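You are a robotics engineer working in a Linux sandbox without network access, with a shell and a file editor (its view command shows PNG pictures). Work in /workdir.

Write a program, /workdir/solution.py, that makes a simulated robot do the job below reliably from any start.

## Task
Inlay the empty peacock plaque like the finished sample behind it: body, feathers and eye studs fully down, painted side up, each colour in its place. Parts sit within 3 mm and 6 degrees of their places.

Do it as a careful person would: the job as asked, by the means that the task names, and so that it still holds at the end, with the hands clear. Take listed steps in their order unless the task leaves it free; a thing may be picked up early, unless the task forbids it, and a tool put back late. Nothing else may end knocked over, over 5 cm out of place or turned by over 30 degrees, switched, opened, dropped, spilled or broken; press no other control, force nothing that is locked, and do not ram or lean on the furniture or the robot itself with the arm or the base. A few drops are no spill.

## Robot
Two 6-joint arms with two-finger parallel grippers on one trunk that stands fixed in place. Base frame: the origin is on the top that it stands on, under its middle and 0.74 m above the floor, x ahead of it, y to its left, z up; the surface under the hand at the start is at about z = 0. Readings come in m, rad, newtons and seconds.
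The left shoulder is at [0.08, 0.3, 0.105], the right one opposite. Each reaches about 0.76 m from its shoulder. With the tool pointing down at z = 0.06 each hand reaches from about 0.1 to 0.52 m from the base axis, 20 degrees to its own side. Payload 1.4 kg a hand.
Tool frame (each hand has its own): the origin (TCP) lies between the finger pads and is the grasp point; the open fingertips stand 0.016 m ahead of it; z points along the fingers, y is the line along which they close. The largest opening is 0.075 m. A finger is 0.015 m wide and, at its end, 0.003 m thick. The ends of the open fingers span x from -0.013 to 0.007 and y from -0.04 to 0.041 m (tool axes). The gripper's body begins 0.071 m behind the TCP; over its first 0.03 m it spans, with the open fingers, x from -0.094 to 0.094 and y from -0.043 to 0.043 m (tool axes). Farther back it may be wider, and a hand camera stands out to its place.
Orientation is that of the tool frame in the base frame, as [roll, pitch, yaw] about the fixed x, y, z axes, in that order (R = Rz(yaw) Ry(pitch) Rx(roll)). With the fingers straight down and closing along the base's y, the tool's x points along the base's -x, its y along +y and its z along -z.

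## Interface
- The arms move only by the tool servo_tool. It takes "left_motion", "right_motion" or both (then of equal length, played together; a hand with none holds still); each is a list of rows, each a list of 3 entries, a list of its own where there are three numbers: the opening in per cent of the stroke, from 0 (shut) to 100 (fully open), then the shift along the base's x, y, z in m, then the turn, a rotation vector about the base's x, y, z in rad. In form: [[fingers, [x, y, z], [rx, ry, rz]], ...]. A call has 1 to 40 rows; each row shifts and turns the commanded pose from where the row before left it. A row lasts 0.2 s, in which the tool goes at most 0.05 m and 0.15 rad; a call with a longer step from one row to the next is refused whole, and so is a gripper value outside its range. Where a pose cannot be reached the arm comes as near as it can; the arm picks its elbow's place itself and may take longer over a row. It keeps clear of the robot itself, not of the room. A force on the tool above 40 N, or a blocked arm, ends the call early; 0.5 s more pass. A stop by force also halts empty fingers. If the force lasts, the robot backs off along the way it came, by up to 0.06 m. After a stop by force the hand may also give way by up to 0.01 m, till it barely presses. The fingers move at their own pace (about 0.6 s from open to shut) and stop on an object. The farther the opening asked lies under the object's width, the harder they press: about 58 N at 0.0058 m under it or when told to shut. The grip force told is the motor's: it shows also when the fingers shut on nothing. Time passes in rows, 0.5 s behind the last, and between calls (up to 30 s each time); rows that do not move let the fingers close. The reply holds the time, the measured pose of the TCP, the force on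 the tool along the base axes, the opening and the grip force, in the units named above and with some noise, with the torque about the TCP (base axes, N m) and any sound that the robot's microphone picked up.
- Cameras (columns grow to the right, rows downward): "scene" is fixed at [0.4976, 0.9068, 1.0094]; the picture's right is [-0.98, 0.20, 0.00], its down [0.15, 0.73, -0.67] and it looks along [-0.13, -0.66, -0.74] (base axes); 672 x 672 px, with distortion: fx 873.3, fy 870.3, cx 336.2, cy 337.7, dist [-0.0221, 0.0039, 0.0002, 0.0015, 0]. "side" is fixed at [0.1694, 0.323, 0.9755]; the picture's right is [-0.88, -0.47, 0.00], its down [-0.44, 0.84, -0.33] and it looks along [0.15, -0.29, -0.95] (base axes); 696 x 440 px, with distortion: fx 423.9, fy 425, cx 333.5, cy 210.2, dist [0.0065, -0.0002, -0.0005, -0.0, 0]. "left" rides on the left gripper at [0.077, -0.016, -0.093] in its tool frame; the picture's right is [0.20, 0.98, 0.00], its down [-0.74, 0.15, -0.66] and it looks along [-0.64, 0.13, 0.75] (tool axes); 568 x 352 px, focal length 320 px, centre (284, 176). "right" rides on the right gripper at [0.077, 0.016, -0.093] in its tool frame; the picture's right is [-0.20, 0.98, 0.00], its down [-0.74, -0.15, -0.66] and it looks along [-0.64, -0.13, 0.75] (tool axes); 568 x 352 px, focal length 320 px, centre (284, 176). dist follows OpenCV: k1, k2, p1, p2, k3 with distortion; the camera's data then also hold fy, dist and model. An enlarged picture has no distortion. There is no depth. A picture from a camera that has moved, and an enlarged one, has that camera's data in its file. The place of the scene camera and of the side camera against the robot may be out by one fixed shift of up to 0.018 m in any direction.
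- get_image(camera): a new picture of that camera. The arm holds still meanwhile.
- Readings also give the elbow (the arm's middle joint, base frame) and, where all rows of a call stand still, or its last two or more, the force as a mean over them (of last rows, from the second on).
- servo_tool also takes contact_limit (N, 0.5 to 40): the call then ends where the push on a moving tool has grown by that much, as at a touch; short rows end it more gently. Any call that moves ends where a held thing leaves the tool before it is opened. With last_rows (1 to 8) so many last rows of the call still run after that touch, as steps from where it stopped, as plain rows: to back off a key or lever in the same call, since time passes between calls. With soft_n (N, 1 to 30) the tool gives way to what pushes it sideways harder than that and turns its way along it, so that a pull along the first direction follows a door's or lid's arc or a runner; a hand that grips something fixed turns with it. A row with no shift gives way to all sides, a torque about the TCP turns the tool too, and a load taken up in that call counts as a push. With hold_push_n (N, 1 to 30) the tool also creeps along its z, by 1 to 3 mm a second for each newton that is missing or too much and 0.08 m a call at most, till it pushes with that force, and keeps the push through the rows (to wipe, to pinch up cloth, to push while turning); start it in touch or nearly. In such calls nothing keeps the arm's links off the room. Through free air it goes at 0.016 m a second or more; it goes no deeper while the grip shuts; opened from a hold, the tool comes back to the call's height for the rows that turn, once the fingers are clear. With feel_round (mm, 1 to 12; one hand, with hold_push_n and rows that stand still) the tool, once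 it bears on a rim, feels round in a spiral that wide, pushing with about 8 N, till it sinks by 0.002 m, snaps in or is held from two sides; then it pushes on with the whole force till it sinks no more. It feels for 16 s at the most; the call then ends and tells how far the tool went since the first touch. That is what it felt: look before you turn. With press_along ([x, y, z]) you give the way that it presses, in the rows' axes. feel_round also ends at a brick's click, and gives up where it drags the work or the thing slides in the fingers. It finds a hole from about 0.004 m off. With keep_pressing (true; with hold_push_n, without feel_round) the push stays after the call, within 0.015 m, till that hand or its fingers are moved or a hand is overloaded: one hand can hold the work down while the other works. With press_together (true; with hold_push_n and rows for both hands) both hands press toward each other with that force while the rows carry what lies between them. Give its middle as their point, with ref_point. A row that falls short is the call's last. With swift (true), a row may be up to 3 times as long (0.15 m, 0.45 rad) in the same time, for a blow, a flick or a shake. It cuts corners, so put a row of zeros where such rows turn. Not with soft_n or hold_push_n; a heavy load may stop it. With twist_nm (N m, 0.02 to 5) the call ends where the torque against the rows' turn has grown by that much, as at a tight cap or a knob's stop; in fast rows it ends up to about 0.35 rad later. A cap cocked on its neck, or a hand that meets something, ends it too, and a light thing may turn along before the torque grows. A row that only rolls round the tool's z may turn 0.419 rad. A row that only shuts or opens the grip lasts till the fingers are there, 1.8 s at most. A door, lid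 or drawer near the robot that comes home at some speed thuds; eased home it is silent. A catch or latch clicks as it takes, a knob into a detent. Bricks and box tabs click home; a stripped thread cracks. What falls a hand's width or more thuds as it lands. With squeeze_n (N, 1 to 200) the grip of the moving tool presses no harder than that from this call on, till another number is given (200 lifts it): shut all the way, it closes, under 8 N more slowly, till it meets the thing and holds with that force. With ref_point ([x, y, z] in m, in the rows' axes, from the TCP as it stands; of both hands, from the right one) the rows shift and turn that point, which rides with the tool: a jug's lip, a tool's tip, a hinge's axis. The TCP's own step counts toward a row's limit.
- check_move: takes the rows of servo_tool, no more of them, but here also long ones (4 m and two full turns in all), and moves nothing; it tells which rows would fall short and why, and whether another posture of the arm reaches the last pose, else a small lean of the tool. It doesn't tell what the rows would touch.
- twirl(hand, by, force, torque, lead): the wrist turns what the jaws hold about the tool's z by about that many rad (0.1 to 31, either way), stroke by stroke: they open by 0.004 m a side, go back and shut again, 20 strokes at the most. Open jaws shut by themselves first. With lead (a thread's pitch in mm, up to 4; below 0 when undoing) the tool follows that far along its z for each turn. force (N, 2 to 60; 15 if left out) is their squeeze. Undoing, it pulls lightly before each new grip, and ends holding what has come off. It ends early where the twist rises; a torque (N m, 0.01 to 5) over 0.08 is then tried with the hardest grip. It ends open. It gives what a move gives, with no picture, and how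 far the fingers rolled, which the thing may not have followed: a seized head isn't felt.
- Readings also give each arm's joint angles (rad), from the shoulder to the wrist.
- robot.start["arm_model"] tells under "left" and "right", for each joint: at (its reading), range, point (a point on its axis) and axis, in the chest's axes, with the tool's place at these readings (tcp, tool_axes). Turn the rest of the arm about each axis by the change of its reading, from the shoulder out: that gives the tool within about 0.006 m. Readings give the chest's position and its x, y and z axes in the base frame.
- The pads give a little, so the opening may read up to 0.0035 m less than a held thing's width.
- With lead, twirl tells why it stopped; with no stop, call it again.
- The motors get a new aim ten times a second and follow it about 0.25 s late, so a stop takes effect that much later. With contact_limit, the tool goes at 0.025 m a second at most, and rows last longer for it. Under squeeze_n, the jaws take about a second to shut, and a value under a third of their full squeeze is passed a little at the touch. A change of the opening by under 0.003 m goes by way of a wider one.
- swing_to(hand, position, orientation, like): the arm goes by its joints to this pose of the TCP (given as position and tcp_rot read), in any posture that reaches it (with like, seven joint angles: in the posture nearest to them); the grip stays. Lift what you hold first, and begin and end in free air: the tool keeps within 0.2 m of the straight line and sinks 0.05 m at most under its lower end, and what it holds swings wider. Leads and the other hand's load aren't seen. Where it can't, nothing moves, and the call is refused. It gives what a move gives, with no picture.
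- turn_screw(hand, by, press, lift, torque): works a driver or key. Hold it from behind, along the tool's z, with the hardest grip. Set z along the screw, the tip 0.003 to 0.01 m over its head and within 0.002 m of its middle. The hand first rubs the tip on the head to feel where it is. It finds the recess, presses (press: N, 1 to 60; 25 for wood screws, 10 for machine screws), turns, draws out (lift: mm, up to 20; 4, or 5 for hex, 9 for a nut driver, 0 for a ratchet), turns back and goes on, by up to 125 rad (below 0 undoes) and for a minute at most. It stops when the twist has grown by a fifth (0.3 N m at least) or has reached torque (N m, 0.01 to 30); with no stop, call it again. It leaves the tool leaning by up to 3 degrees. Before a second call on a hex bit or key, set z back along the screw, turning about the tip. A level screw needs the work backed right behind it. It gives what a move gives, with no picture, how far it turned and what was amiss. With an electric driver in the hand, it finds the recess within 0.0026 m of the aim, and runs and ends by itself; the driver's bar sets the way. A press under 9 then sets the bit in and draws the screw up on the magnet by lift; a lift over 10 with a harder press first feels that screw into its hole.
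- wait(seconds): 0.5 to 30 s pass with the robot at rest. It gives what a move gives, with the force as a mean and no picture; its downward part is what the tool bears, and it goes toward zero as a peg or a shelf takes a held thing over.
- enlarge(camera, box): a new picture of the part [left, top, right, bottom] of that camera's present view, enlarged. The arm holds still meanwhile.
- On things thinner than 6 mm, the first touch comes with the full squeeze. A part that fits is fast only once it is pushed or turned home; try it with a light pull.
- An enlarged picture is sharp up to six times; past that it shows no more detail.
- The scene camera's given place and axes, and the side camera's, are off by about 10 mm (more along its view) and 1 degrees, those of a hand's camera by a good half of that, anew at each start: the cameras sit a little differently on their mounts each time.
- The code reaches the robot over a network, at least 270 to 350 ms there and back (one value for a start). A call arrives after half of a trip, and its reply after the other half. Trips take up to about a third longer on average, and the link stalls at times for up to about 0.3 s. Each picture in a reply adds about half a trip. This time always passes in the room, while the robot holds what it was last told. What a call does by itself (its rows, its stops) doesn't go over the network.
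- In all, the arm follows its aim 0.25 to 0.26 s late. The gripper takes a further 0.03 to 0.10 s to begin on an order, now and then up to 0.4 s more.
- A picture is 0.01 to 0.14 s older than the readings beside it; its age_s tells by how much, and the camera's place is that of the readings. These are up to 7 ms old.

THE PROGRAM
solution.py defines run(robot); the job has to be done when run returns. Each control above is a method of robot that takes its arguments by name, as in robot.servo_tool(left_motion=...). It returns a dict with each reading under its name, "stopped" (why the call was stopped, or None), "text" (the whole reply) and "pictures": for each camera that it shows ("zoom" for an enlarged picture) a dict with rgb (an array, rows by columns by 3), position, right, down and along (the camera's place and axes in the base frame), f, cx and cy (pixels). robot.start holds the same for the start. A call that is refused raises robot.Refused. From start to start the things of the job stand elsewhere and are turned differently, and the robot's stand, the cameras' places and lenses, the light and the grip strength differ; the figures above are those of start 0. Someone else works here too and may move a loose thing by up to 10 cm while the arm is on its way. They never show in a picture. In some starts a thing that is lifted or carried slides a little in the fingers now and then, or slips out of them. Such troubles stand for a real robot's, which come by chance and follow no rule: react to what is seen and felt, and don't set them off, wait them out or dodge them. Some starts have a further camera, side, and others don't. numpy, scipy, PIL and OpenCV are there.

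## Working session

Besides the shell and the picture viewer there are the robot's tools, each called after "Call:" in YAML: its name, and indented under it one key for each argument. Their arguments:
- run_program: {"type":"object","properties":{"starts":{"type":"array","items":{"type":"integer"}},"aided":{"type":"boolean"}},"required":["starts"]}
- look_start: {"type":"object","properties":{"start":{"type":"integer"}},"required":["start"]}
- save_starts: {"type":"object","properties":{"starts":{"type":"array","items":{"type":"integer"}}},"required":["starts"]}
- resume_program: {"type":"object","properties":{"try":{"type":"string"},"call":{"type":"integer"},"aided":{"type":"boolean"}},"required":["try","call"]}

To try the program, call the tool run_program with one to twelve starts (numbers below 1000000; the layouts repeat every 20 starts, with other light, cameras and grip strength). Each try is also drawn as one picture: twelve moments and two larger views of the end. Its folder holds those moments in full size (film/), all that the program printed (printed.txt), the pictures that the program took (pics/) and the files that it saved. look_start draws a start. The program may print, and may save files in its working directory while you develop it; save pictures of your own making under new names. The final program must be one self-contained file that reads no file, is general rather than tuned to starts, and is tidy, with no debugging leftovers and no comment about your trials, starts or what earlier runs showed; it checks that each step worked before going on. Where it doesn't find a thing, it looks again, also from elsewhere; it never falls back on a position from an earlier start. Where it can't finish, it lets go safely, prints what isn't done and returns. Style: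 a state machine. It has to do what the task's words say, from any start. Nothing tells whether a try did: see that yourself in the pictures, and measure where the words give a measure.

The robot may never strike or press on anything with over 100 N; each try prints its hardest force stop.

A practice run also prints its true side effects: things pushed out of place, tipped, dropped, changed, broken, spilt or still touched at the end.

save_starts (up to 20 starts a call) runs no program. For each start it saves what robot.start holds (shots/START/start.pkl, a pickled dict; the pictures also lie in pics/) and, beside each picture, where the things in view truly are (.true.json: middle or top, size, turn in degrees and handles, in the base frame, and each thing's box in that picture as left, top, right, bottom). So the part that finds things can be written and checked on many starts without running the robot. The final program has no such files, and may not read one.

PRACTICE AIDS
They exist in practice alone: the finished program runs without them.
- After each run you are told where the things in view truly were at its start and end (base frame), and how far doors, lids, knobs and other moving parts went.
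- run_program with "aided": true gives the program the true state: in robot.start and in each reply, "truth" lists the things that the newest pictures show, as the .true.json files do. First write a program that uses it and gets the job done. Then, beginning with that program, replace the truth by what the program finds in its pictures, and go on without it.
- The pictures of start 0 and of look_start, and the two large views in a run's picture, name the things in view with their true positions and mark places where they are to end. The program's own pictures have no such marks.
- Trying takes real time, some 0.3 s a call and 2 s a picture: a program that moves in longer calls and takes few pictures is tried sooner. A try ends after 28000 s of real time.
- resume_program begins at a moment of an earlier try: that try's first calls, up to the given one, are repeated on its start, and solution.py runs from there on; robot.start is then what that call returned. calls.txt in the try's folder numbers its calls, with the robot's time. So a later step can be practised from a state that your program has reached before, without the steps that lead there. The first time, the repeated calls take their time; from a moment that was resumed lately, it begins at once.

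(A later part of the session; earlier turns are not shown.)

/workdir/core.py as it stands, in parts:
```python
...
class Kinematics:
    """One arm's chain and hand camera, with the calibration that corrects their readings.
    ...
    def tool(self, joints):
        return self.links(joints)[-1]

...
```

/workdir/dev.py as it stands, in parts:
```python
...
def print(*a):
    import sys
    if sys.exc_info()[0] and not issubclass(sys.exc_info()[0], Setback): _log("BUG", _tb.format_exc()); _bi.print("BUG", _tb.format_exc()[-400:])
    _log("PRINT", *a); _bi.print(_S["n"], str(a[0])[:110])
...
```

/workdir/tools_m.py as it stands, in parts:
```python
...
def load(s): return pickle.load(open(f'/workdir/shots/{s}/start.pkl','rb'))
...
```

```bash
cd /workdir && ls && cat src/b_kinematics.py | sed -n 1,200p
```

```text
__pycache__
an12.py
an4.py
an4b.py
an7.py
an8.py
ba1.pkl
ba1.py
base0.py
build.py
col1.py
core.py
core_old.py
dev.py
ds.pkl
ds.py
edit.py
ends.py
err1.py
err2.py
ev.py
ev_a.pkl
ev_b.pkl
ev_base.pkl
ev_c.pkl
evs.py
exp1.py
exp2.py
exp3.py
exp4.py
final_027.py
final_030.py
final_034.py
fing.pkl
fit1.pkl
fit1.py
fr1.py
geo1.py
held0.pkl
held1.pkl
hook_bias.py
hook_drop.py
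hook_stop.py
ins.py
kin0.py
layouts.pkl
lg.sh
mount1.py
moves0.pkl
mv.py
off.py
part1.py
pics
pv.py
runs
sc0.py
sc1.py
sc2.py
sc3.py
sc4.py
shot.py
shots
sight.pkl
slides.py
solution.py
src
src_030
src_034
src_ctx5
src_ctx6
start0
stl.py
t1.py
t10.py
t11.py
t12.py
t13.py
t2.py
t20.py
t21.py
t22.py
t23.py
t24.py
t25.py
t26.py
t27.py
t28.py
t29.py
t3.py
t30.py
t31.py
t32.py
t33.py
t34.py
t35.py
t36.py
t37.py
t38.py
t39.py
t4.py
t40.pkl
t40.py
t41.py
t42.py
t43.py
t44.py
t45.py
t5.py
t50.py
t51.py
t52.py
t53.py
t54.py
t55.py
t56.py
t57.py
t58.py
t59.py
t6.py
t60.py
t7.py
t8.py
t9.py
t9b.py
tools_m.py
unused.py
vis0.py
viz
z1.py


# ----------------------------------------------------------------------------- kinematics

STROKE = 75 * MM
JOINT_LOW = np.array([-2.58, -1.53, -1.08, -3.1, -1.53, -2.05])
JOINT_HIGH = np.array([2.58, 2.05, 1.48, -0.035, 1.53, 2.05])
STIFFNESS = np.array([80, 80, 80, 20, 20, 10])     # of the joints, in N m per radian
UPPER_ARM, FOREARM, WRIST_DROP = 0.264, (0.245, 0.06), 0.074
WRIST_TO_TCP = shift(0.044, 0, 0.1663)
POINTING_DOWN = turn("y", math.pi)


class Kinematics:
    """One arm's chain and hand camera, with the calibration that corrects their readings.

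    Joints are counted from the posture with the upper arm upright and the tool pointing down.
    """

    def __init__(self, side):
        self.side = side
        self.foot = np.array([0.06, 0.3 * side, 0.105])
        self.told_mount = np.array([[0.2030 * side, -0.7386, -0.6428, 0.0774],
                                    [0.9792, 0.1531 * side, 0.1333 * side, -0.016 * side],
                                    [0.0, -0.6565, 0.7543, -0.0931], [0, 0, 0, 1]])
        self.told_mount = pose_of(vector_of(self.told_mount))
        self.offsets = np.zeros(6)
        self.mount = self.told_mount

    def links(self, joints):
        """Frames of the shoulder, the elbow, the wrist's two bends and the tool."""
        q = np.moveaxis(np.asarray(joints, float), -1, 0)
        shoulder = shift(*self.foot) @ turn("z", q[0]) @ shift(0.02) @ turn("y", q[1])
        elbow = shoulder @ shift(0, 0, UPPER_ARM) @ turn("y", q[2])
        pitch = elbow @ shift(FOREARM[0], 0, FOREARM[1]) @ turn("y", q[3])
        swing = pitch @ shift(0, 0, -WRIST_DROP) @ turn("x", q[4])
        return shoulder, elbow, pitch, swing, swing @ turn("z", q[5]) @ POINTING_DOWN @ WRIST_TO_TCP

    def tool(self, joints):
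        return self.links(joints)[-1]

    def joints(self, tool):
        """Elbow-up joint angles for tool poses; NaN where the arm is too short."""
        wrist = tool @ inv(WRIST_TO_TCP)
        x, y, z = np.moveaxis(wrist[..., :3, 3] - self.foot, -1, 0)
        bearing = np.arctan2(y, x)
        local = turn("z", -bearing) @ wrist
        swing = np.arcsin(np.clip(local[..., 1, 2], -1, 1))
        pitch = np.arctan2(-local[..., 0, 2], -local[..., 2, 2])
        out = np.hypot(x, y) - 0.02 + WRIST_DROP * np.sin(pitch)
        up = z + WRIST_DROP * np.cos(pitch)
        forearm = math.hypot(*FOREARM)
        cosine = (out ** 2 + up ** 2 - UPPER_ARM ** 2 - forearm ** 2) / (2 * UPPER_ARM * forearm)
        bend = np.arccos(np.where(np.abs(cosine) <= 1, cosine, np.nan))
        shoulder = np.arctan2(out, up) - np.arctan2(forearm * np.sin(bend), UPPER_ARM + forearm * np.cos(bend))
        elbow = bend - math.atan2(*FOREARM)
        rest = turn("x", -swing) @ turn("y", -pitch) @ local @ POINTING_DOWN
        roll = np.arctan2(rest[..., 1, 0], rest[..., 0, 0])
        return np.stack([bearing, shoulder, elbow, pitch - shoulder - elbow, swing, roll], -1)

    def give(self, joints):
        """Shift and turn with which the tool yields to a vertical force, per metre that it sinks."""
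        tool = self.tool(joints)
        levers = (self.tool(joints + 1e-4 * np.eye(6))[:, 2, 3] - tool[2, 3]) / 1e-4
        yielded = change(tool, self.tool(joints - levers / STIFFNESS))
        return yielded / -yielded[2]

    def slack(self, joints):
        """Least distance of any joint from its stop, as it stands or as it is read; negative if beyond."""
        both = np.stack([joints, joints - self.offsets])
        room = np.minimum(both - JOINT_LOW, JOINT_HIGH - both).min(0).min(-1)
        return np.nan_to_num(room, nan=-1.0)
```

```bash
cd /workdir && cmp solution.py final_034.py && diff -r src src_034 && echo same; sed -n 1,90p src/c_vision.py; cat t44.py
```

```text
same


# --------------------------------------------------------------------------------- vision

# Hue range in degrees, saturation range and least brightness of each paint, after white balance.
PAINTS = {
    "green": (88, 150, 0.33, 1.1, 0.04), "teal": (153, 193, 0.48, 1.1, 0.04),
    "blue": (214, 242, 0.50, 1.1, 0.04), "purple": (250, 328, 0.28, 1.1, 0.04),
    "pink": (332, 362, 0.36, 0.78, 0.08), "orange": (12, 31, 0.68, 1.1, 0.08),
    "yellow": (35, 58, 0.62, 1.1, 0.08), "cream": (29, 62, 0.14, 0.46, 0.33),
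    "table": (178, 222, 0.06, 0.46, 0.08), "dark": (-60, 420, -0.1, 1.1, -0.1),
}
FEATHER_PAINTS = ("green", "teal", "purple")
STUD_PAINTS = ("pink", "orange", "yellow")
SHAPE_OF = {"blue": BODY, **dict.fromkeys(FEATHER_PAINTS, FEATHER), **dict.fromkeys(STUD_PAINTS, STUD)}
CREAM, GREY = np.array([1.11, 1.0, 0.81]), np.array([1.05, 1.0, 0.94])     # tints of the plaque and the fingers
CLIPPED = 250
GAMMA = 2.2
PICTURE, FOCAL = np.array([568, 352]), 320.0     # of a hand camera, in pixels


def sample(image, pixels, beyond=0.0):
    """Interpolated values of an image at pixel positions."""
    count = pixels.size // 2
    table = np.zeros((count // 256 + 1, 256, 2), np.float32)
    table.reshape(-1, 2)[:count] = pixels.reshape(-1, 2)
    values = cv2.remap(image, table, None, cv2.INTER_LINEAR, borderValue=(beyond,) * 3)
    return values.reshape((-1,) + image.shape[2:])[:count].reshape(pixels.shape[:-1] + image.shape[2:])


class View:
    """A hand camera's picture, placed by the arm's present calibration."""

    def __init__(self, arm, picture, gap):
        self.arm, self.gap = arm, gap
        self.rgb = np.asarray(picture["rgb"])
        self.size = np.array(self.rgb.shape[1::-1])
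        self.focal = picture["f"]
        self.middle = np.array([picture["cx"], picture["cy"]]) - 0.5
        told = shift(*picture["position"])
        told[:3, :3] = np.c_[picture["right"], picture["down"], picture["along"]]
        self.reading = arm.joints(pose_of(vector_of(told)) @ inv(arm.told_mount))
        self.scale = self.focal / FOCAL
        self.robot = np.zeros((0, 4))
        self.refresh()

    def refresh(self):
        """Take up a changed calibration."""
        self.tool = self.arm.tool(self.reading + self.arm.offsets)
        self.place(self.tool @ self.arm.mount)
        self.paints = {}
        for name in ("hsv", "light", "blocked"):
            self.__dict__.pop(name, None)

    def place(self, pose):
        self.pose, self.from_base, self.eye = pose, inv(pose), pose[:3, 3]

    def project(self, points):
        local = apply(self.from_base, points)
        pixels = local[..., :2] / np.maximum(local[..., 2:], 5 * MM) * self.focal + self.middle
        return np.clip(pixels, -8000, 8000)

    def relative(self, fit):
        return replace(fit, pose=self.from_base @ fit.pose)

    def point_at(self, pixel, z):
        """Where the ray through a pixel meets the level z, or None."""
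        ray = self.pose[:3, :3] @ [*(pixel - self.middle) / self.focal, 1]
        return self.eye + ray * (z - self.eye[2]) / ray[2] if ray[2] < -0.15 else None

    @cached_property
    def light(self):
        return cv2.GaussianBlur(np.float32(self.rgb / 255) ** GAMMA, (0, 0), 0.8)

    @cached_property
    def hsv(self):
        """The balanced colours; overexposed pixels are taken to be at least as warm as the plaque."""
        balanced = self.rgb * np.float32(self.arm.white / 255)
        red, green, blue = np.moveaxis(balanced, -1, 0)
        np.maximum(red, CREAM[0] * green, out=red, where=self.rgb[..., 0] > CLIPPED, casting="unsafe")
        np.minimum(blue, CREAM[2] * green, out=blue, where=self.rgb[..., :2].min(2) > CLIPPED, casting="unsafe")
        return cv2.cvtColor(cv2.GaussianBlur(balanced, (0, 0), 0.8), cv2.COLOR_RGB2HSV)

    def tints(self, mask):
        """The colours of the well exposed pixels in a mask, relative to their green."""
        pixels = self.rgb[(mask > 0.5) & (self.rgb.max(2) <= CLIPPED)] + 0.5
        return pixels / pixels[:, 1:2]

    def paint(self, name):
        """How surely each pixel shows the paint, from 0 to 1."""
from ds import *
from scipy.spatial.transform import Rotation
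for f in sorted(glob.glob('shots/*/start.pkl'),key=lambda f:int(f.split('/')[1])):
    s=pickle.load(open(f,'rb')); out=[]
    for name,side in (('left',1),('right',-1)):
        T=shift(*s[name+'_position']); T[:3,:3]=Rotation.from_euler('xyz',s[name+'_tcp_rot']).as_matrix()
        p=s['pictures'][name]; C=shift(*p['position']); C[:3,:3]=np.c_[p['right'],p['down'],p['along']]
        M=inv(T)@pose_of(vector_of(C)); K=Kinematics(side).told_mount
        out+=[(M[:3,3]-K[:3,3])*1e3, v6(inv(K)@M)[3:], p['f']]
    print(f.split('/')[1],*out)
```

```bash
cd /workdir && grep -n "told_mount\|\.mount" src/*.py; grep -n "class Arm" -A90 src/*.py | cut -d- -f3- | head -150; python3 t44.py | head -70
```

```text
src/b_kinematics.py:23:        self.told_mount = np.array([[0.2030 * side, -0.7386, -0.6428, 0.0774],
src/b_kinematics.py:26:        self.told_mount = pose_of(vector_of(self.told_mount))
src/b_kinematics.py:28:        self.mount = self.told_mount
src/c_vision.py:42:        self.reading = arm.joints(pose_of(vector_of(told)) @ inv(arm.told_mount))
src/c_vision.py:50:        self.place(self.tool @ self.arm.mount)
src/d_finding.py:108:            arm.offsets, arm.mount = own[:6], arm.told_mount @ pose_of(own[6:])
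src/d_finding.py:113:        cameras = [view.arm.tool(view.reading + view.arm.offsets) @ view.arm.mount for view, _ in sightings]
src/d_finding.py:116:        held = [whitening(fit.covariance, 0.4 * MM, 0.3 * DEG) @ vector_of(inv(arm.mount @ fit.pose))
src/e_room.py:35:    camera = [*apply(arm.told_mount, np.array([0, 0, -0.011])), 0.022]
src/f_arm.py:132:            local = apply(inv(self.pose @ self.mount), points)
src/g_planning.py:89:        self.cameras = tools[keep] @ arm.told_mount
src/g_planning.py:93:            local = apply(inv(arm.told_mount), rings[1:].reshape(-1, 3))
src/f_arm.py:18:class Arm(Kinematics):
    """One arm with its gripper and camera. Every move starts from the latest readings.

    The joints are springs with friction. A dying shake at the end of a move frees them, so that
    the tool comes to rest close to its command; a command beyond an obstacle presses gently.
    """

    def __init__(self, robot, name, side):
        super().__init__(side)
        self.robot, self.name = robot, name
        self.white, self.calibrated = np.ones(3), False
        self.parked = PARKED * [side, 1, 1, 1, 1, 1]
        self.opening = STROKE
        self.lead = np.zeros(6)     # of the command over the tool, since the tool last stood free
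        self.refused = []           # postures that the arm could not take
        self.failed = []            # postures from which a part did not end up down in its seat
        self.partner = None
        self.note(robot.start)

    def note(self, reply):
        self.told = shift(*reply[f"{self.name}_position"])
        self.told[:3, :3] = Rotation.from_euler("xyz", reply[f"{self.name}_tcp_rot"]).as_matrix()
        self.gap = reply[f"{self.name}_finger_gap"]

    @property
    def posture(self):
        return self.joints(self.told) + self.offsets

    @property
    def pose(self):
        return self.tool(self.posture)

    def balls(self):
        links = self.links(self.posture)
        return np.vstack([link_balls(links), placed(links[-1], hand_balls(self, self.gap))[::2]])

    def rows(self, path, reach, twist):
        """Rows that lead from the present pose along a path of postures, no longer than given."""
        poses = np.concatenate([self.told[None], self.tool(path - self.offsets)])
        steps = vector_of(inv(poses[:-1]) @ poses[1:])
        lengths = np.maximum(norm(steps[:, :3], axis=1) / reach, norm(steps[:, 3:], axis=1) / twist)
        marks = np.concatenate([[0], np.cumsum(lengths + 1e-9)])
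        stops = np.interp(np.linspace(0, marks[-1], math.ceil(marks[-1]) + 1), marks, np.arange(len(marks)))
        index = np.minimum(np.int32(stops), len(steps) - 1)
        stops = poses[index] @ pose_of(steps[index] * (stops - index)[:, None])
        return self.detour(np.cumsum(change(stops[:-1], stops[1:]), 0))

    def detour(self, offsets):
        """Rows through the given shifts and turns from the commanded pose, in base axes."""
        steps = np.diff(offsets, axis=0, prepend=np.zeros((1, 6)))
        return [[100 * self.opening / STROKE, step[:3].tolist(), step[3:].tolist()] for step in steps]

    def still(self, count):
        return self.detour(np.zeros((count, 6)))

    def lift(self, height, pace=3 * MM):
        """Rows that raise the command, or lower it."""
        return self.detour(np.linspace(0, [0, 0, height, 0, 0, 0], 1 + math.ceil(abs(height) / pace))[1:])

    def bearing(self, pose, overtravel):
        """Rows that bring the tool to the pose and have it press straight down there, by so much overtravel."""
        offset = change(self.pose, pose) + overtravel * self.give(self.posture) - self.lead
        return self.detour(np.linspace(0, offset, 2 + int(norm(offset[:3]) / (3 * MM)))[1:])

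    def servo(self, rows, **options):
        for first in range(0, len(rows), 40):
            batch, before = rows[first:first + 40], self.told
            try:
                reply = self.robot.servo_tool(**{f"{self.name}_motion": batch}, **options)
            except self.robot.Refused as refusal:
                raise Setback(f"the {self.name} arm refused a move: {refusal}") from refusal
            self.note(reply)
            self.lead += np.sum([move + spin for _, move, spin in batch], 0) - change(before, self.told)
            if reply["stopped"]:
                raise Setback(f"the {self.name} arm was stopped: {reply['stopped']}")
            if any("out of reach" in key for key in reply):
                raise Unreachable(f"the {self.name} arm fell short of a pose")

    def follow(self, path, pace=0.04, then=None):
        """Follow a path of postures at the given length of row, and then play further rows."""
        if not np.isfinite(path).all():
            raise Unreachable("a pose is out of reach")
        self.servo(self.rows(path, pace, min(0.135, 4 * pace)) + (then or self.still(1)))

    def line_to(self, pose):
        return self.joints(between(self.pose, pose, np.linspace(0, 1, 9)[1:]))

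    def move_to(self, pose, tolerance=6 * MM, pace=0.02):
        """Go straight to a pose through free air, and make up for what the soft joints fall short."""
        for share in (1, 0.8, 0.6, 0.6):
            goal = between(self.pose, pose, share)
0 [ 0.21 -0.07  0.01] [ 0.03  0.03 -0.08] 320.1 [-0.13  0.29 -0.18] [ 0.01  0.02 -0.11] 320.1
1 [-0.01  0.53 -0.09] [0.   0.06 0.05] 320.1 [-0.07 -0.31 -0.3 ] [0.04 0.06 0.11] 320.1
2 [ 0.22  0.65 -0.34] [-0.08 -0.04  0.  ] 320.1 [-0.25  0.02  0.13] [-0.07 -0.06  0.02] 320.1
3 [-0.82  0.51 -0.53] [0.05 0.02 0.01] 320.1 [ 0.55 -0.06  0.  ] [ 0.07 -0.05 -0.02] 320.1
4 [-0.48  0.14 -0.06] [-0.04  0.1   0.06] 320.1 [ 0.16 -0.22  0.1 ] [ 0.04  0.07 -0.  ] 320.1
5 [-0.59  0.53  0.1 ] [-0.04  0.03 -0.  ] 320.1 [ 0.18 -0.32 -0.01] [-0.03  0.04 -0.11] 320.1
6 [ 1.01 -0.19 -0.2 ] [-0.    0.01  0.01] 320.1 [-0.37  0.54  0.01] [-0.02 -0.03  0.  ] 320.1
7 [0.4  0.93 0.13] [-0.09  0.03 -0.09] 320.1 [-0.14 -0.25 -0.16] [-0.06  0.03 -0.07] 320.1
8 [-0.89 -0.14 -0.25] [-0.03  0.1   0.06] 320.1 [ 0.34 -0.22  0.05] [0.   0.01 0.1 ] 320.1
9 [-0.43  0.79 -0.36] [-0.07 -0.03 -0.02] 320.1 [ 0.11 -0.29  0.01] [-0.08  0.06  0.02] 320.1
10 [-0.61 -0.47 -0.19] [-0.   -0.   -0.02] 320.1 [ 0.45 -0.    0.33] [-0.02 -0.05  0.01] 320.1
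11 [0.09 0.96 0.1 ] [-0.09 -0.05 -0.08] 320.1 [0.25 0.01 0.39] [-0.1   0.04 -0.02] 320.1
12 [ 0.43 -0.79 -0.08] [ 0.03 -0.07  0.03] 320.1 [0.3  0.26 0.25] [-0.05  0.   -0.02] 320.1
13 [-0.31 -1.03 -0.25] [ 0.02 -0.02  0.03] 320.1 [ 0.22  0.03 -0.17] [0.14 0.06 0.06] 320.1
14 [ 0.11 -1.48 -0.11] [ 0.1   0.   -0.01] 320.1 [0.44 0.16 0.45] [ 0.06 -0.07  0.02] 320.1
15 [ 0.31 -0.69  0.19] [ 0.01 -0.07  0.02] 320.1 [-0.07  0.35  0.11] [ 0.06 -0.06 -0.05] 320.1
16 [ 0.65  0.11 -0.17] [0.05 0.02 0.01] 320.1 [-0.25  0.2   0.15] [ 0.07  0.03 -0.01] 320.1
17 [-0.49 -0.17 -0.34] [0.01 0.01 0.01] 320.1 [ 0.16 -0.22  0.12] [ 0.07 -0.03 -0.04] 320.1
18 [ 0.29 -0.48 -0.11] [-0.03  0.   -0.04] 320.1 [-0.06  0.36  0.24] [-0.01  0.03  0.01] 320.1
19 [ 1.01  0.6  -0.1 ] [0.02 0.06 0.02] 320.1 [-0.29  0.18  0.12] [0.03 0.1  0.07] 320.1
137 [ 0.97 -0.44  0.13] [ 0.01 -0.01  0.05] 320.1 [-0.27  0.57  0.37] [-0.03 -0.03  0.05] 320.1
200 [-0.18  0.65 -0.18] [ 0.06  0.03 -0.05] 320.1 [-0.13 -0.02 -0.28] [ 0.11 -0.02 -0.08] 320.1
201 [ 0.99 -0.27  0.23] [-0.03  0.09 -0.1 ] 320.1 [-0.51  0.66  0.19] [0.02 0.03 0.02] 320.1
202 [-0.39 -0.35 -0.08] [-0.03 -0.06  0.03] 320.1 [ 0.15 -0.17  0.11] [ 0.05 -0.03  0.06] 320.1
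203 [-0.04 -0.59 -0.16] [0.02 0.03 0.01] 320.1 [ 0.34 -0.05  0.12] [0.01 0.04 0.02] 320.1
204 [-2.1  -0.36  2.59] [ 0.03 -0.09  0.05] 320.1 [0.34 0.36 0.26] [-0.09 -0.04  0.02] 320.1
205 [-0.67 -0.3   0.29] [-0.05 -0.03 -0.11] 320.1 [0.34 0.24 0.2 ] [-0.07  0.01 -0.12] 320.1
206 [-0.4   0.31 -0.05] [-0.02  0.13 -0.02] 320.1 [0.22 0.04 0.17] [-0.04  0.06 -0.03] 320.1
207 [ 0.35 -0.9  -0.08] [-0.08  0.07  0.06] 320.1 [ 0.17  0.45 -0.13] [ 0.05 -0.   -0.02] 320.1
208 [-0.47  0.73 -0.39] [-0.01 -0.06  0.  ] 320.1 [ 0.04 -0.32  0.14] [ 0.04 -0.06  0.02] 320.1
209 [0.96 0.69 0.06] [ 0.01 -0.07 -0.03] 320.1 [-0.58  0.11 -0.23] [ 0.08 -0.03 -0.04] 320.1
210 [ 0.91  0.41 -0.07] [-0.    0.1   0.06] 320.1 [-0.43  0.3  -0.09] [0.04 0.09 0.  ] 320.1
211 [ 0.51 -0.82 -0.05] [ 0.1  -0.09 -0.04] 320.1 [-0.05  0.7   0.42] [-0.01 -0.08 -0.02] 320.1
212 [ 0.11  1.04 -0.2 ] [0.05 0.14 0.05] 320.1 [-0.09 -0.23 -0.07] [0.07 0.13 0.01] 320.1
213 [ 0.68 -0.4  -0.3 ] [-0.02 -0.1   0.03] 320.1 [ 0.12 -0.07 -0.09] [-0.03 -0.05  0.07] 320.1
214 [ 0.82  0.22 -0.11] [-0.04 -0.   -0.07] 320.1 [-0.44  0.35 -0.04] [-0.02 -0.03 -0.05] 320.1
215 [-0.29  0.81 -0.02] [-0.1  -0.03  0.14] 320.1 [-0.06 -0.65  0.11] [-0.02  0.03  0.13] 320.1
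216 [-0.27 -0.97 -0.47] [-0.01  0.07 -0.11] 320.1 [0.05 0.3  0.04] [ 0.    0.08 -0.06] 320.1
217 [ 0.39  0.36 -0.36] [-0.01  0.01  0.03] 320.1 [-0.26 -0.02  0.06] [-0.11 -0.03  0.07] 320.1
218 [ 0.92 -0.69 -0.05] [0.02 0.03 0.  ] 320.1 [2.2  0.76 1.92] [-0.02  0.07 -0.04] 320.1
219 [ 0.69 -0.87 -0.15] [-0.   -0.04  0.01] 320.1 [0.21 0.38 0.16] [ 0.06 -0.03  0.04] 320.1
220 [-0.68  0.23 -0.11] [ 0.05 -0.02 -0.01] 320.1 [ 0.17 -0.12 -0.18] [ 0.09 -0.02  0.02] 320.1
221 [ 0.89 -0.27 -0.17] [-0.08  0.14  0.01] 320.1 [-0.39  0.09  0.29] [-0.01  0.16  0.08] 320.1
222 [ 0.01 -0.94 -0.04] [0.04 0.11 0.01] 320.1 [0.24 0.51 0.22] [ 0.05  0.02 -0.07] 320.1
223 [-0.16  0.22 -0.07] [-0.1   0.1   0.03] 320.1 [-0.93 -0.18  2.82] [-0.06  0.05  0.06] 320.1
224 [1.2  0.35 1.44] [-0.05  0.   -0.05] 320.1 [ 0.13 -0.15  0.37] [-0.06 -0.03 -0.04] 320.1
225 [-0.58  0.53 -0.09] [-0.04  0.04  0.01] 320.1 [ 0.26 -0.34  0.2 ] [-0.04  0.08  0.02] 320.1
226 [-0.76 -0.32 -0.18] [-0.04 -0.03  0.  ] 320.1 [ 0.43  0.04 -0.12] [-0.09 -0.02  0.02] 320.1
227 [-0.5  -0.47  0.03] [ 0.   -0.16 -0.08] 320.1 [ 0.28 -0.32 -0.25] [-0.03 -0.17 -0.11] 320.1
228 [-0.59 -0.54 -0.07] [-0.08  0.04  0.07] 320.1 [ 0.36 -0.11 -0.15] [-0.02  0.04  0.04] 320.1
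229 [-0.43 -0.41 -0.35] [ 0.07 -0.    0.02] 320.1 [0.41 0.3  0.05] [ 0.06  0.01 -0.03] 320.1
230 [-0.49 -0.58  0.09] [-0.04 -0.15  0.05] 320.1 [0.26 0.11 0.21] [-0.08 -0.06  0.05] 320.1
231 [-2.67  1.08  3.91] [ 0.11 -0.1   0.04] 320.1 [-0.14 -0.1   0.01] [-0.01 -0.11  0.  ] 320.1
232 [-1.16 -0.18 -0.3 ] [ 0.01 -0.05 -0.06] 320.1 [0.11 0.06 0.09] [-0.03  0.   -0.15] 320.1
233 [-0.51 -0.52  0.09] [-0.07 -0.04  0.02] 320.1 [0.41 0.03 0.21] [-0.05  0.02  0.04] 320.1
234 [-0.68  0.72 -0.23] [ 0.04  0.02 -0.04] 320.1 [ 0.25 -0.44  0.23] [ 0.01  0.03 -0.02] 320.1
235 [-0.51  0.02  0.18] [-0.03 -0.    0.02] 320.1 [ 0.34 -0.15  0.04] [ 0.09 -0.03  0.01] 320.1
236 [-0.28 -0.58 -0.3 ] [ 0.03  0.03 -0.11] 320.1 [ 0.04 -0.41  0.74] [ 0.09  0.02 -0.06] 320.1
237 [ 0.98  0.55 -0.09] [-0.    0.    0.07] 320.1 [-0.55  0.07 -0.13] [0.04 0.02 0.14] 320.1
238 [ 0.92 -0.4  -0.35] [ 0.04  0.   -0.04] 320.1 [ 0.17  0.2  -0.11] [ 0.08  0.08 -0.08] 320.1
334 [ 0.72 -0.47 -0.31] [ 0.04  0.01 -0.03] 320.1 [-0.23  0.28  0.12] [ 0.03  0.06 -0.03] 320.1
353 [ 0.58 -0.13 -0.05] [-0.05 -0.01  0.04] 320.1 [-0.18  0.33  0.03] [0.07 0.06 0.05] 320.1
354 [-0.59  0.72  0.27] [ 0.03 -0.02 -0.12] 320.1 [ 0.07 -0.52  0.04] [-0.07 -0.01 -0.15] 320.1
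357 [ 2.86 -1.65  2.29] [-0.07  0.05 -0.06] 320.1 [ 0.16  0.46 -0.19] [-0.07  0.05 -0.02] 320.1
```

```bash
cd /workdir && sed -n 108,200p src/f_arm.py; grep -n "get_image\|enlarge" src/*.py; cat dev.py | head -120
```

```text
            goal = between(self.pose, pose, share)
            self.follow(self.line_to(goal), pace, self.detour(SHAKE) if tolerance < 3 * MM else None)
            error = change(pose, self.pose)
            if max(norm(error[:2]), 0.4 * abs(error[2]), 0.06 * norm(error[3:])) < tolerance:
                break
        self.lead = np.zeros(6)

    def can_follow(self, path):
        """Ask the robot whether the path keeps clear of its own body."""
        for reach in (0.08, 0.2, 0.5):
            rows = self.rows(path, reach, 3 * reach)
            if len(rows) <= 40:
                break
        return "fall short" not in self.robot.check_move(**{f"{self.name}_motion": rows})["text"]

    def set_opening(self, opening):
        self.opening = min(opening, STROKE)
        self.servo(self.still(3), squeeze_n=SQUEEZE)

    def look(self, points=None):
        """Take a picture; given points, enlarge the part of it around them."""
        if points is None:
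            picture = self.robot.get_image(camera=self.name)["pictures"][self.name]
        else:
            local = apply(inv(self.pose @ self.mount), points)
            pixels = local[:, :2] / np.maximum(local[:, 2:], 0.02) * FOCAL + PICTURE / 2
            half = PICTURE / 2 * np.clip((np.ptp(pixels, axis=0) / PICTURE).max(), 0.25, 0.95)
            middle = np.clip((pixels.min(0) + pixels.max(0)) / 2, half, PICTURE - half)
            box = [round(value) for value in (*(middle - half), *(middle + half))]
            picture = self.robot.enlarge(camera=self.name, box=box)["pictures"]["zoom"]
        view = View(self, picture, self.gap)
        if not self.calibrated:     # a first white balance; the dark fingers overstate the cast a little
            self.white = (GREY / np.median(view.tints(cv2.erode(view.finger_mask(), np.ones((41, 41)))), 0)) ** 0.8
        view.robot = np.vstack([self.partner.balls(), link_balls(self.links(self.posture))[:6]])
        return view
src/f_arm.py:128:        """Take a picture; given points, enlarge the part of it around them."""
src/f_arm.py:130:            picture = self.robot.get_image(camera=self.name)["pictures"][self.name]
src/f_arm.py:137:            picture = self.robot.enlarge(camera=self.name, box=box)["pictures"]["zoom"]
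src/h_job.py:220:        """A picture; for a stud at the pose, one enlarged on it and on the feather around it."""


# ======================= development wrapper (not part of the final program) =======================
import os as _os, io as _io, time as _time, pickle as _pickle, traceback as _tb, builtins as _bi, base64 as _b64, zlib as _zl
np.set_printoptions(precision=1, suppress=True, linewidth=200)
_RESUME = None
_LOG = open("dev.txt", "w"); _T0 = _time.time(); _S = dict(n=0, t=0.0, view=None, items=[], k=0, job=None, state="")
_os.makedirs("ov", exist_ok=True); _os.makedirs("st", exist_ok=True)
def _log(*a): _bi.print(f"[{_S['n']:4d} {_S['t']:6.1f} {_time.time()-_T0:4.0f}]", *a, file=_LOG, flush=True)
def print(*a):
    import sys
    if sys.exc_info()[0] and not issubclass(sys.exc_info()[0], Setback): _log("BUG", _tb.format_exc()); _bi.print("BUG", _tb.format_exc()[-400:])
    _log("PRINT", *a); _bi.print(_S["n"], str(a[0])[:110])
def _v6(T): v = vector_of(T); return np.r_[v[:3] * 1e3, v[3:] / DEG]
_NAMES = {id(BODY): "body", id(FEATHER): "feather", id(STUD): "stud", id(PLAQUE): "plaque"}
class _Robot:
    def __init__(s, r): s._r = r; s.start = r.start; s.Refused = r.Refused
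    def __getattr__(s, name):
        def call(**k):
            try: o = getattr(s._r, name)(**k)
            finally: _S["n"] += 1
            _S["t"] = o.get("t", _S["t"])
            if name == "servo_tool":
                h = "left" if "left_motion" in k else "right"; rows = k[h + "_motion"]
                extra = {a: b for a, b in k.items() if "motion" not in a}
                odd = {a: b for a, b in o.items() if not a.startswith(("left_", "right_", "chest", "stopped")) and "joints allow" not in a and a not in ("t", "text", "pictures", "truth")}
                j = _S["job"]; rel = ""
                if _S["state"] in ("INSERT", "ALIGN") and j.target is not None and j.in_hand is not None:
                    j.arm.note(o); rel = f"rel {_v6(inv(j.target) @ j.arm.pose @ j.in_hand)} tips {apply(inv(j.in_hand), np.reshape(finger_rings(j.arm.gap), (-1, 3)))[:, 2].min()*1e3:.1f}"
                _log("  servo", h[0], len(rows), f"g{rows[0][0]:.0f}", np.sum([r[1] for r in rows], 0) * 1e3, np.sum([r[2] for r in rows], 0) / DEG, "->", np.array(o[h + "_position"]) * 1e3,
                     "F", np.array(o[h + "_contact_force"]), f"gap {o[h + '_finger_gap']*1e3:.1f}", rel, extra or "", o["stopped"] or "", odd or "")
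            elif name == "check_move": _log("  check", o["text"][:160])
            if "truth" in o and o["truth"]: _S["truth"] = o["truth"]
            return o
        return call
def _flush():
    v = _S["view"]
    if v is None: return
    im = np.clip(v.rgb * min(2.2, 190 / max(60, np.percentile(v.rgb, 95))), 0, 255).astype("u1"); im = cv2.resize(im, None, fx=1.5, fy=1.5, interpolation=cv2.INTER_CUBIC)
    for shape, pose, good in _S["items"]:
        for u in (v.project(apply(pose, shape.edges(apply(inv(pose), v.eye))[0])) + .5) * 1.5 - .5:
            if 0 <= u[0] < im.shape[1] - 1 and 0 <= u[1] < im.shape[0] - 1: im[int(round(u[1])), int(round(u[0]))] = (255, 255, 255) if good else (255, 0, 0)
    cv2.putText(im, _S["tag"], (4, 16), 0, .55, (255, 255, 0), 1); cv2.imwrite(f"ov/{_S['vn']:04d}.jpg", im[..., ::-1], [1, 90]); _S["view"] = None
_look = Arm.look
def _look2(self, points=None):
    _flush(); v = _look(self, points); _S.update(view=v, items=[], vn=_S["n"], tag=f"{_S['n']} {_S['state']} {self.name}")
    _log("  look", self.name[0], f"x{v.scale:.1f}", "q", np.round(v.reading / DEG))
    j = _S["job"]
    _pickle.dump(dict(png=cv2.imencode(".png", v.rgb)[1], focal=v.focal, middle=v.middle, reading=v.reading, gap=v.gap, side=self.side, offsets=self.offsets, mount=self.mount, white=self.white, robot=v.robot,
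                      calibrated=self.calibrated, plaque=j.plaque, in_hand=j.in_hand, paint=j.part and j.part.paint, truth=_S.get("truth"),
                      parts=[(p.paint, p.pose, p.seat and p.seat.name, p is j.part) for p in j.room.parts]), open(f"ov/{_S['n']:04d}.pkl", "wb"))
    return v
Arm.look = _look2
_fit = fit_pose
def fit_pose(views, shape, paint, pose, *a, **k):
    f = _fit(views, shape, paint, pose, *a, **k); who = _tb.extract_stack(limit=2)[0].name
    if who not in ("fit_blob", "fit_in_seat"):
        if id(shape) in _NAMES: _S["items"].append((shape, f.pose, f.good))
        _log("    fit", who, paint, _v6(f.pose), "moved", _v6(inv(pose) @ f.pose), f"s{f.support:.2f} n{f.count}")
    return f
_enter = Job.enter
def _enter2(self, f):
    _S["items"].append((f.shape, f.pose, True)); _log("    det", f.paint, _v6(f.pose), f"q{f.quality:.0f}", "askew" * f.askew); _enter(self, f)
Job.enter = _enter2
_fit_in_seat = fit_in_seat
def fit_in_seat(view, part, seat, *a):
    r = _fit_in_seat(view, part, seat, *a)
    if r: _S["items"].append((part.shape, r[0].pose, r[1]))
    _log("    seated", _NAMES[id(part.shape)], r and f"{_v6(inv(seat) @ r[0].pose)} {r[1]} s{r[0].support:.2f} n{r[0].count}"); return r
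_SHARED = {k: v for k, v in list(globals().items()) if isinstance(v, Solid)}
def _dump(job, state):
    ids = {id(v): k for k, v in _SHARED.items()}; ids.update({id(a): a.name for a in job.arms})
    class P(_pickle.Pickler):
        def persistent_id(s, o):
            if isinstance(o, type) and o.__name__ in ("Part", "Seat", "Transfer"): return o.__name__
            return ids.get(id(o))
    b = _io.BytesIO(); r = job.room
    P(b).dump(dict(state=state.name, n=_S["n"], job={k: v for k, v in vars(job).items() if k not in ("arms", "viewpoints", "room")}, parts=r.parts, jig=r.jig, sample=r.sample if len(r.sample) > 1 else None, known=np.packbits(r.clutter.known),
                   arms=[{k: v for k, v in vars(a).items() if k not in ("robot", "partner")} for a in job.arms]))
    open(f"st/{_S['n']:04d}_{state.name}.bin", "wb").write(_zl.compress(b.getvalue()))
def _restore(job, data):
    class U(_pickle.Unpickler):
        def persistent_load(s, k): return {"left": job.arms[0], "right": job.arms[1], **globals()}[k]
    d = U(_io.BytesIO(_zl.decompress(data))).load(); r = job.room
    vars(job).update(d["job"]); r.parts, r.jig, r.sample = d["parts"], d["jig"], d["sample"] or r.sample; _S["n"] = d["n"]
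    r.clutter.add(np.unpackbits(d["known"])[:r.clutter.known.size].reshape(r.clutter.known.shape) > 0)
    for a, v in zip(job.arms, d["arms"]): vars(a).update(v)
    return State[d["state"]]
_step = Job.step
def _step2(self, state):
    _S["job"] = self; _S["state"] = state.name; extra = ""
    if state.name == "APPROACH":
        t = self.transfer; extra = f"{self.seat and self.seat.name} {self.part.paint} at {_v6(self.part.pose)} {t.kind} {t.arm.name} tilt {180-lean(t.grip)/DEG:.0f} cost {t.cost:.1f} goal {_v6(t.goal)}"
    if state.name == "READ_SAMPLE": extra = f"plaque {_v6(self.plaque)} " + " ".join(f"{a.offsets/DEG} {_v6(inv(a.told_mount)@a.mount)}" for a in self.arms)
    if state.name == "SURVEY": extra = " ".join(s.paint for s in self.seats)
    if state.name == "CHOOSE":
        extra = f"missing {dict(self.missing())} known {len(self.room.parts)}"
        m = np.uint8(self.room.clutter.known) * 100 + np.uint8(self.room.clutter.field > 0) * 100; m = cv2.cvtColor(cv2.resize(m, None, fx=3, fy=3, interpolation=0), cv2.COLOR_GRAY2BGR)
        for sh, po in self.screens() + self.room.robot: cv2.polylines(m, [np.int32((apply(po, at_height(sh.loops[0], 0))[:, :2] - Clutter.CORNER) / Clutter.CELL * 3)], True, (0, 0, 255))
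        cv2.imwrite("ov/map.png", m)
    _log("STATE", state.name, extra)
    try: _dump(self, state)
    except Exception as e: _log("dump failed", e)
    return _step(self, state)
Job.step = _step2
def _hook(job, state): return state
def run(robot):
    try:
        job = Job(_Robot(robot))
        if _RESUME is None: job.run()
        else:
            state = _hook(job, _restore(job, _b64.b64decode(_RESUME)))
            while state: state = job.step(state)
    except Exception: _log(_tb.format_exc()); _bi.print(_tb.format_exc()[-900:])
    _flush(); _log("END"); _bi.print("calls", _S["n"], "sim", _S["t"], "real", round(_time.time() - _T0))
```

```bash
cd /workdir && grep -n "def insert" -B2 -A75 src/h_job.py; ls runs | tail -5; cat lg.sh
```

```text
519-        return State.INSERT
520-
521:    def insert(self):
522-        """Lower the part into its seat, wiggle it off the rim if need be, and press it home."""
523-        arm, depth = self.arm, self.seat.depth
524-        home = self.target @ inv(self.in_hand)
525-        fingertips = apply(inv(self.in_hand), np.reshape(finger_rings(arm.gap), (-1, 3)))[:, 2].min()
526-        proud = max(0, depth - fingertips)     # where the fingertips bear first, the part drops this much on release
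527-        arm.follow(arm.line_to(shift(0, 0, depth) @ home), 2 * MM)
528-        lowering = arm.lift(-7 * MM, 1.5 * MM) + arm.still(1)
529-        arm.follow(arm.line_to(shift(0, 0, depth + 1 * MM) @ home), 1.5 * MM, lowering)
530-        radii = [8 * MM, 6 * MM]
531-        settling = wiggle(34, 8 * MM) if self.seat.missed and self.part.shape is not STUD else wiggle(14, 3.5 * MM)
532-        for _ in range(4):
533-            height = arm.pose[2, 3] - home[2, 3]
534-            if height < depth - 3.5 * MM:
535-                arm.servo(arm.bearing(shift(0, 0, -height) @ arm.pose, OVERTRAVEL) + arm.detour(settling))
536-                if arm.pose[2, 3] - home[2, 3] < proud + 2.5 * MM + depth / 8:
537-                    return State.RELEASE
538-            elif radii:
539-                arm.servo(arm.bearing(shift(0, 0, height) @ home, OVERTRAVEL) + arm.detour(wiggle(34, radii.pop())))
540-        arm.servo(arm.bearing(arm.pose, 0))
541-        arm.move_to(shift(0, 0, depth + HOVER) @ home, 2 * MM, 5 * MM)
542-        self.part.setbacks += 0.25
543-        self.mishaps += 0.25
544-        if self.mishaps >= 1:
545-            raise Setback(f"the part does not go into the seat of {self.seat.name}")
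546-        return State.ALIGN
547-
548-    def release(self):
549-        self.let_go()
550-        return State.CHECK
551-
552-    def check(self):
553-        """Make sure that the part lies fully down in its seat; else it counts as loose again."""
554-        part, seat = self.part, self.seat
555-        view = self.closeup(self.seat_pose(seat))
556-        target = self.sight_seat(view, seat, [(part.shape, part.pose)])
557-        if part.shape is STUD:
558-            target = target @ turn("z", heading(inv(target) @ part.pose))
559-        found = fit_in_seat(view, part, target, seat.depth, self.screens([part]))
560-        if found is None:
561-            print(f"the {part.paint} part is not seen in the seat of {seat.name}")
562-            return State.SEARCH
563-        fit, down = found
564-        part.pose, eye = with_eye_on_top(view, part.paint, fit.pose)
565-        if down and eye is not False:
566-            error = inv(target) @ fit.pose
567-            part.pose = self.seat_pose(seat) @ shift(*error[:2, 3]) @ turn("z", heading(error))
568-            part.seat, seat.part = seat, part
569-        else:
570-            print(f"the {part.paint} part is not down in the seat of {seat.name}")
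571-            self.arm.failed.append(self.arm.joints(self.transfer.goal @ self.transfer.grip))
572-            part.askew = seat.missed = True
573-            part.setbacks += 1
574-        return State.CHOOSE
575-
576-    # When something goes wrong.
577-
578-    def search(self):
579-        """Look around the place where the part was last known to be."""
580-        part = self.part
581-        if part in self.room.parts:
582-            self.room.parts.remove(part)
583-        points = at_height(np.vstack([circle(radius, 12) for radius in (0.02, 0.06, 0.1, 0.13)]), 0.01)
584-        for view in self.looks_at(points + [*part.middle[:2], 0], 5, 0.38):
585-            self.observe(view, [part.paint])
586-            if part.paint not in self.missing():
587-                for found in self.room.parts:
588-                    if found.paint == part.paint and norm(found.middle - part.middle) < 0.02:
589-                        found.setbacks = part.setbacks + 0.5
590-                return State.CHOOSE
591-        return State.SURVEY
592-
593-    def recover(self):
594-        """After a setback: put a held part on the table, or free the hand and look for the part."""
595-        arm, part = self.arm, self.part
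596-        if part is not None:
035_start356
035_start357
035_start358
035_start359
036_start357
#!/bin/bash
# lg.sh run from to [grep -v pattern]
awk -v a=$2 -v b=$3 '{n=substr($0,2,4)+0} n>=a && n<=b' runs/$1*/dev.txt | grep -vE "${4:-^$}" | sed -E 's/^\[ *([0-9]+) +[0-9.]+ +[0-9]+\]/\1/; s/\[ +/[/g; s/ +/ /g; s/ \]/]/g' | cut -c1-${W:-190}
```

```bash
cd /workdir && cat > t61.py <<'EOF'
from ds import *
import re
L=open('runs/036_start357/dev.txt').read().splitlines()
last={}
for l in L:
    m=re.match(r'\[ *(\d+).*?\]   servo (\w) .*-> \[(.*?)\]',l)
    if m: last[m[2]]=np.array(m[3].split(),float)/1e3
    m=re.match(r'\[ *(\d+).*?\]   look (\w)',l)
    if m and m[2] in last:
        d=pickle.load(open(f'runs/036_start357/ov/{int(m[1]):04d}.pkl','rb'))
        K=Kinematics(d['side']); T=K.tool(d['reading'])
        print(m[1],m[2],T[:3,:3].T@(T[:3,3]-last[m[2]])*1e3)
EOF
python3 t61.py | head -60
```

```text
4 l [ 2.96 -0.84  2.5 ]
6 l [ 3.1  -0.81  2.26]
8 l [2.42 0.24 2.3 ]
10 l [ 2.67 -1.28  2.27]
12 l [ 1.93 -0.66  2.39]
14 l [ 3.39 -0.54  2.49]
16 l [ 2.74 -0.95  2.66]
19 r [0.6  0.27 0.08]
21 r [-0.28  0.02  0.24]
23 r [0.1  0.66 0.12]
26 r [ 0.54 -0.67  0.06]
29 r [-1.7   0.34 -1.18]
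31 r [ 0.82 -0.16 -0.39]
33 r [ 0.54 -0.25  0.22]
35 r [ 0.34  0.55 -0.19]
37 r [0.39 0.19 0.06]
39 r [-0.12  0.16  0.32]
41 r [-0.8   0.19 -0.25]
43 r [ 0.17 -0.    0.37]
45 r [ 0.17  0.54 -0.39]
48 l [ 3.16 -0.56  2.3 ]
50 l [ 2.74 -1.01  2.72]
52 l [ 2.17 -0.09  1.98]
54 l [ 2.46 -1.02  1.63]
56 l [ 2.66 -0.89  2.67]
59 l [3.35 0.12 2.4 ]
63 r [ 0.46  0.43 -0.33]
68 r [ 0.58  0.58 -0.14]
72 r [ 0.59  0.05 -0.66]
74 r [ 0.36  0.51 -0.23]
79 r [0.32 0.1  0.23]
87 r [ 0.21  0.52 -0.28]
100 r [0.35 0.36 0.11]
102 r [-0.51  0.63  0.01]
107 r [-0.21  0.4  -0.1 ]
113 r [-0.4  -0.02  0.29]
118 r [-0.47  0.14  0.34]
126 r [-0.28  0.11  0.21]
129 l [ 3.58 -0.4   2.12]
133 l [ 3.68 -0.8   2.09]
139 l [ 2.22 -0.68  2.56]
141 l [ 2.02 -1.04  2.03]
145 l [ 2.05 -1.07  2.06]
148 l [ 2.15 -1.05  2.07]
161 l [ 2.07 -0.92  2.19]
163 l [ 1.77 -0.58  2.08]
168 l [ 1.97 -0.29  2.33]
175 l [ 3.41 -0.66  2.25]
180 l [ 3.22 -0.77  2.13]
184 l [ 3.29 -0.49  2.1 ]
194 l [ 3.15 -0.41  1.93]
196 l [ 3.42 -0.49  1.9 ]
199 l [ 3.7  -0.45  2.36]
202 l [ 3.83 -0.72  2.36]
211 l [ 3.6  -0.5   2.19]
215 l [ 3.91 -0.62  2.04]
217 l [ 3.6  -0.44  2.3 ]
219 l [ 3.61 -0.6   2.1 ]
228 l [ 3.59 -0.84  2.1 ]
231 l [ 3.73 -0.61  2.17]
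```

```bash
cd /workdir; ls runs/036_start357 runs/036_start357/pics | head -30; head -c 1500 runs/036_start357/calls.txt; ls runs/036_start357/pics/*.json | head -3; cat $(ls runs/036_start357/pics/*left.json | sed -n 3p); for d in runs/*; do [ -f $d/dev.txt ] && echo -n "$(basename $d) "; done
```

```text
runs/036_start357:
calls.txt
dev.txt
film
film.png
ov
pics
printed.txt
solution.py
st

runs/036_start357/pics:
000_left.json
000_left.png
000_right.json
000_right.png
000_scene.json
000_scene.png
000_side.json
000_side.png
005_left.json
005_left.png
008_left.json
008_left.png
011_left.json
011_left.png
014_left.json
014_left.png
016_left.json
016_left.png
1 2.7 s servo_tool
2 5.4 s servo_tool
3 9.0 s servo_tool
4 9.4 s get_image
5 12.1 s servo_tool
6 12.4 s get_image
7 20.4 s servo_tool
8 20.8 s get_image
9 27.0 s servo_tool
10 27.4 s get_image
11 31.8 s servo_tool
12 32.2 s get_image
13 39.0 s servo_tool
14 39.3 s get_image
15 42.5 s servo_tool
16 42.8 s get_image
17 46.4 s servo_tool
18 50.9 s servo_tool
19 51.3 s get_image
20 57.8 s servo_tool
21 58.2 s get_image
22 63.8 s servo_tool
23 64.2 s get_image
24 65.0 s check_move
25 67.4 s servo_tool
26 67.8 s get_image
27 68.6 s check_move
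28 74.0 s servo_tool
29 74.4 s get_image
30 78.7 s servo_tool
31 79.0 s get_image
32 84.0 s servo_tool
33 84.4 s get_image
34 87.8 s servo_tool
35 88.2 s get_image
36 93.4 s servo_tool
37 93.8 s get_image
38 97.9 s servo_tool
39 98.3 s get_image
40 102.9 s servo_tool
41 103.2 s get_image
42 108.3 s servo_tool
43 108.7 s get_image
44 113.3 s servo_tool
45 113.7 s get_image
46 118.3 s servo_tool
47 121.8 s servo_tool
48 122.2 s get_image
49 126.9 s servo_tool
50 127.3 s get_image
51 134.8 s servo_tool
52 135.1 s get_image
53 140.0 s servo_tool
54 140.4 s get_image
55 146.0 s servo_tool
56 146.4 s get_image
57 148.2 s check_move
58 152.9 s servo_tool
59 153.3 s get_image
60 155.1 s check_move
61 158.9 s servo_tool
62 162.0 s servo_tool
63 162.4 s get_image
64 167.0 s servo_tool
65 169.5 s servo_tool
66 171.4 s servo_tool
67 173.7 s servo_tool
68 174.1 s get_image
69 176.5 s servo_tool
70 178.6 s servo_tool
71 181.1 s servo_tool
72 181.5 s get_imaruns/036_start357/pics/000_left.json
runs/036_start357/pics/000_right.json
runs/036_start357/pics/000_scene.json
{"position": [0.2251, -0.1014, 0.2623], "right": [-0.8017, 0.2882, -0.5236], "down": [0.0322, 0.8956, 0.4438], "along": [0.5968, 0.339, -0.7273], "f": 320.1, "cx": 284.0, "cy": 176.0, "age_s": 0.029}007_start3 010_start101 010_start103 010_start104 010_start106 013_start121 013_start123 013_start126 013_start129 014_start122 014_start128 014_start134 014_start137 014_start139 018_start137 018_start142 018_start145 018_start154 019_start154 020_start150 020_start151 020_start157 020_start162 021_start162 022_start162 023_start162 024_start140 024_start144 024_start147 024_start182 025_start205 025_start214 025_start228 025_start232 025_start233 025_start235 025_start236 025_start238 026_start214 026_start232 026_start236 026_start238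 028_start302 028_start303 028_start304 028_start305 028_start307 028_start309 029_start310 029_start311 029_start312 029_start313 029_start314 029_start315 029_start316 029_start317 029_start318 029_start319 032_start334 033_start327 033_start334 036_start357 
```

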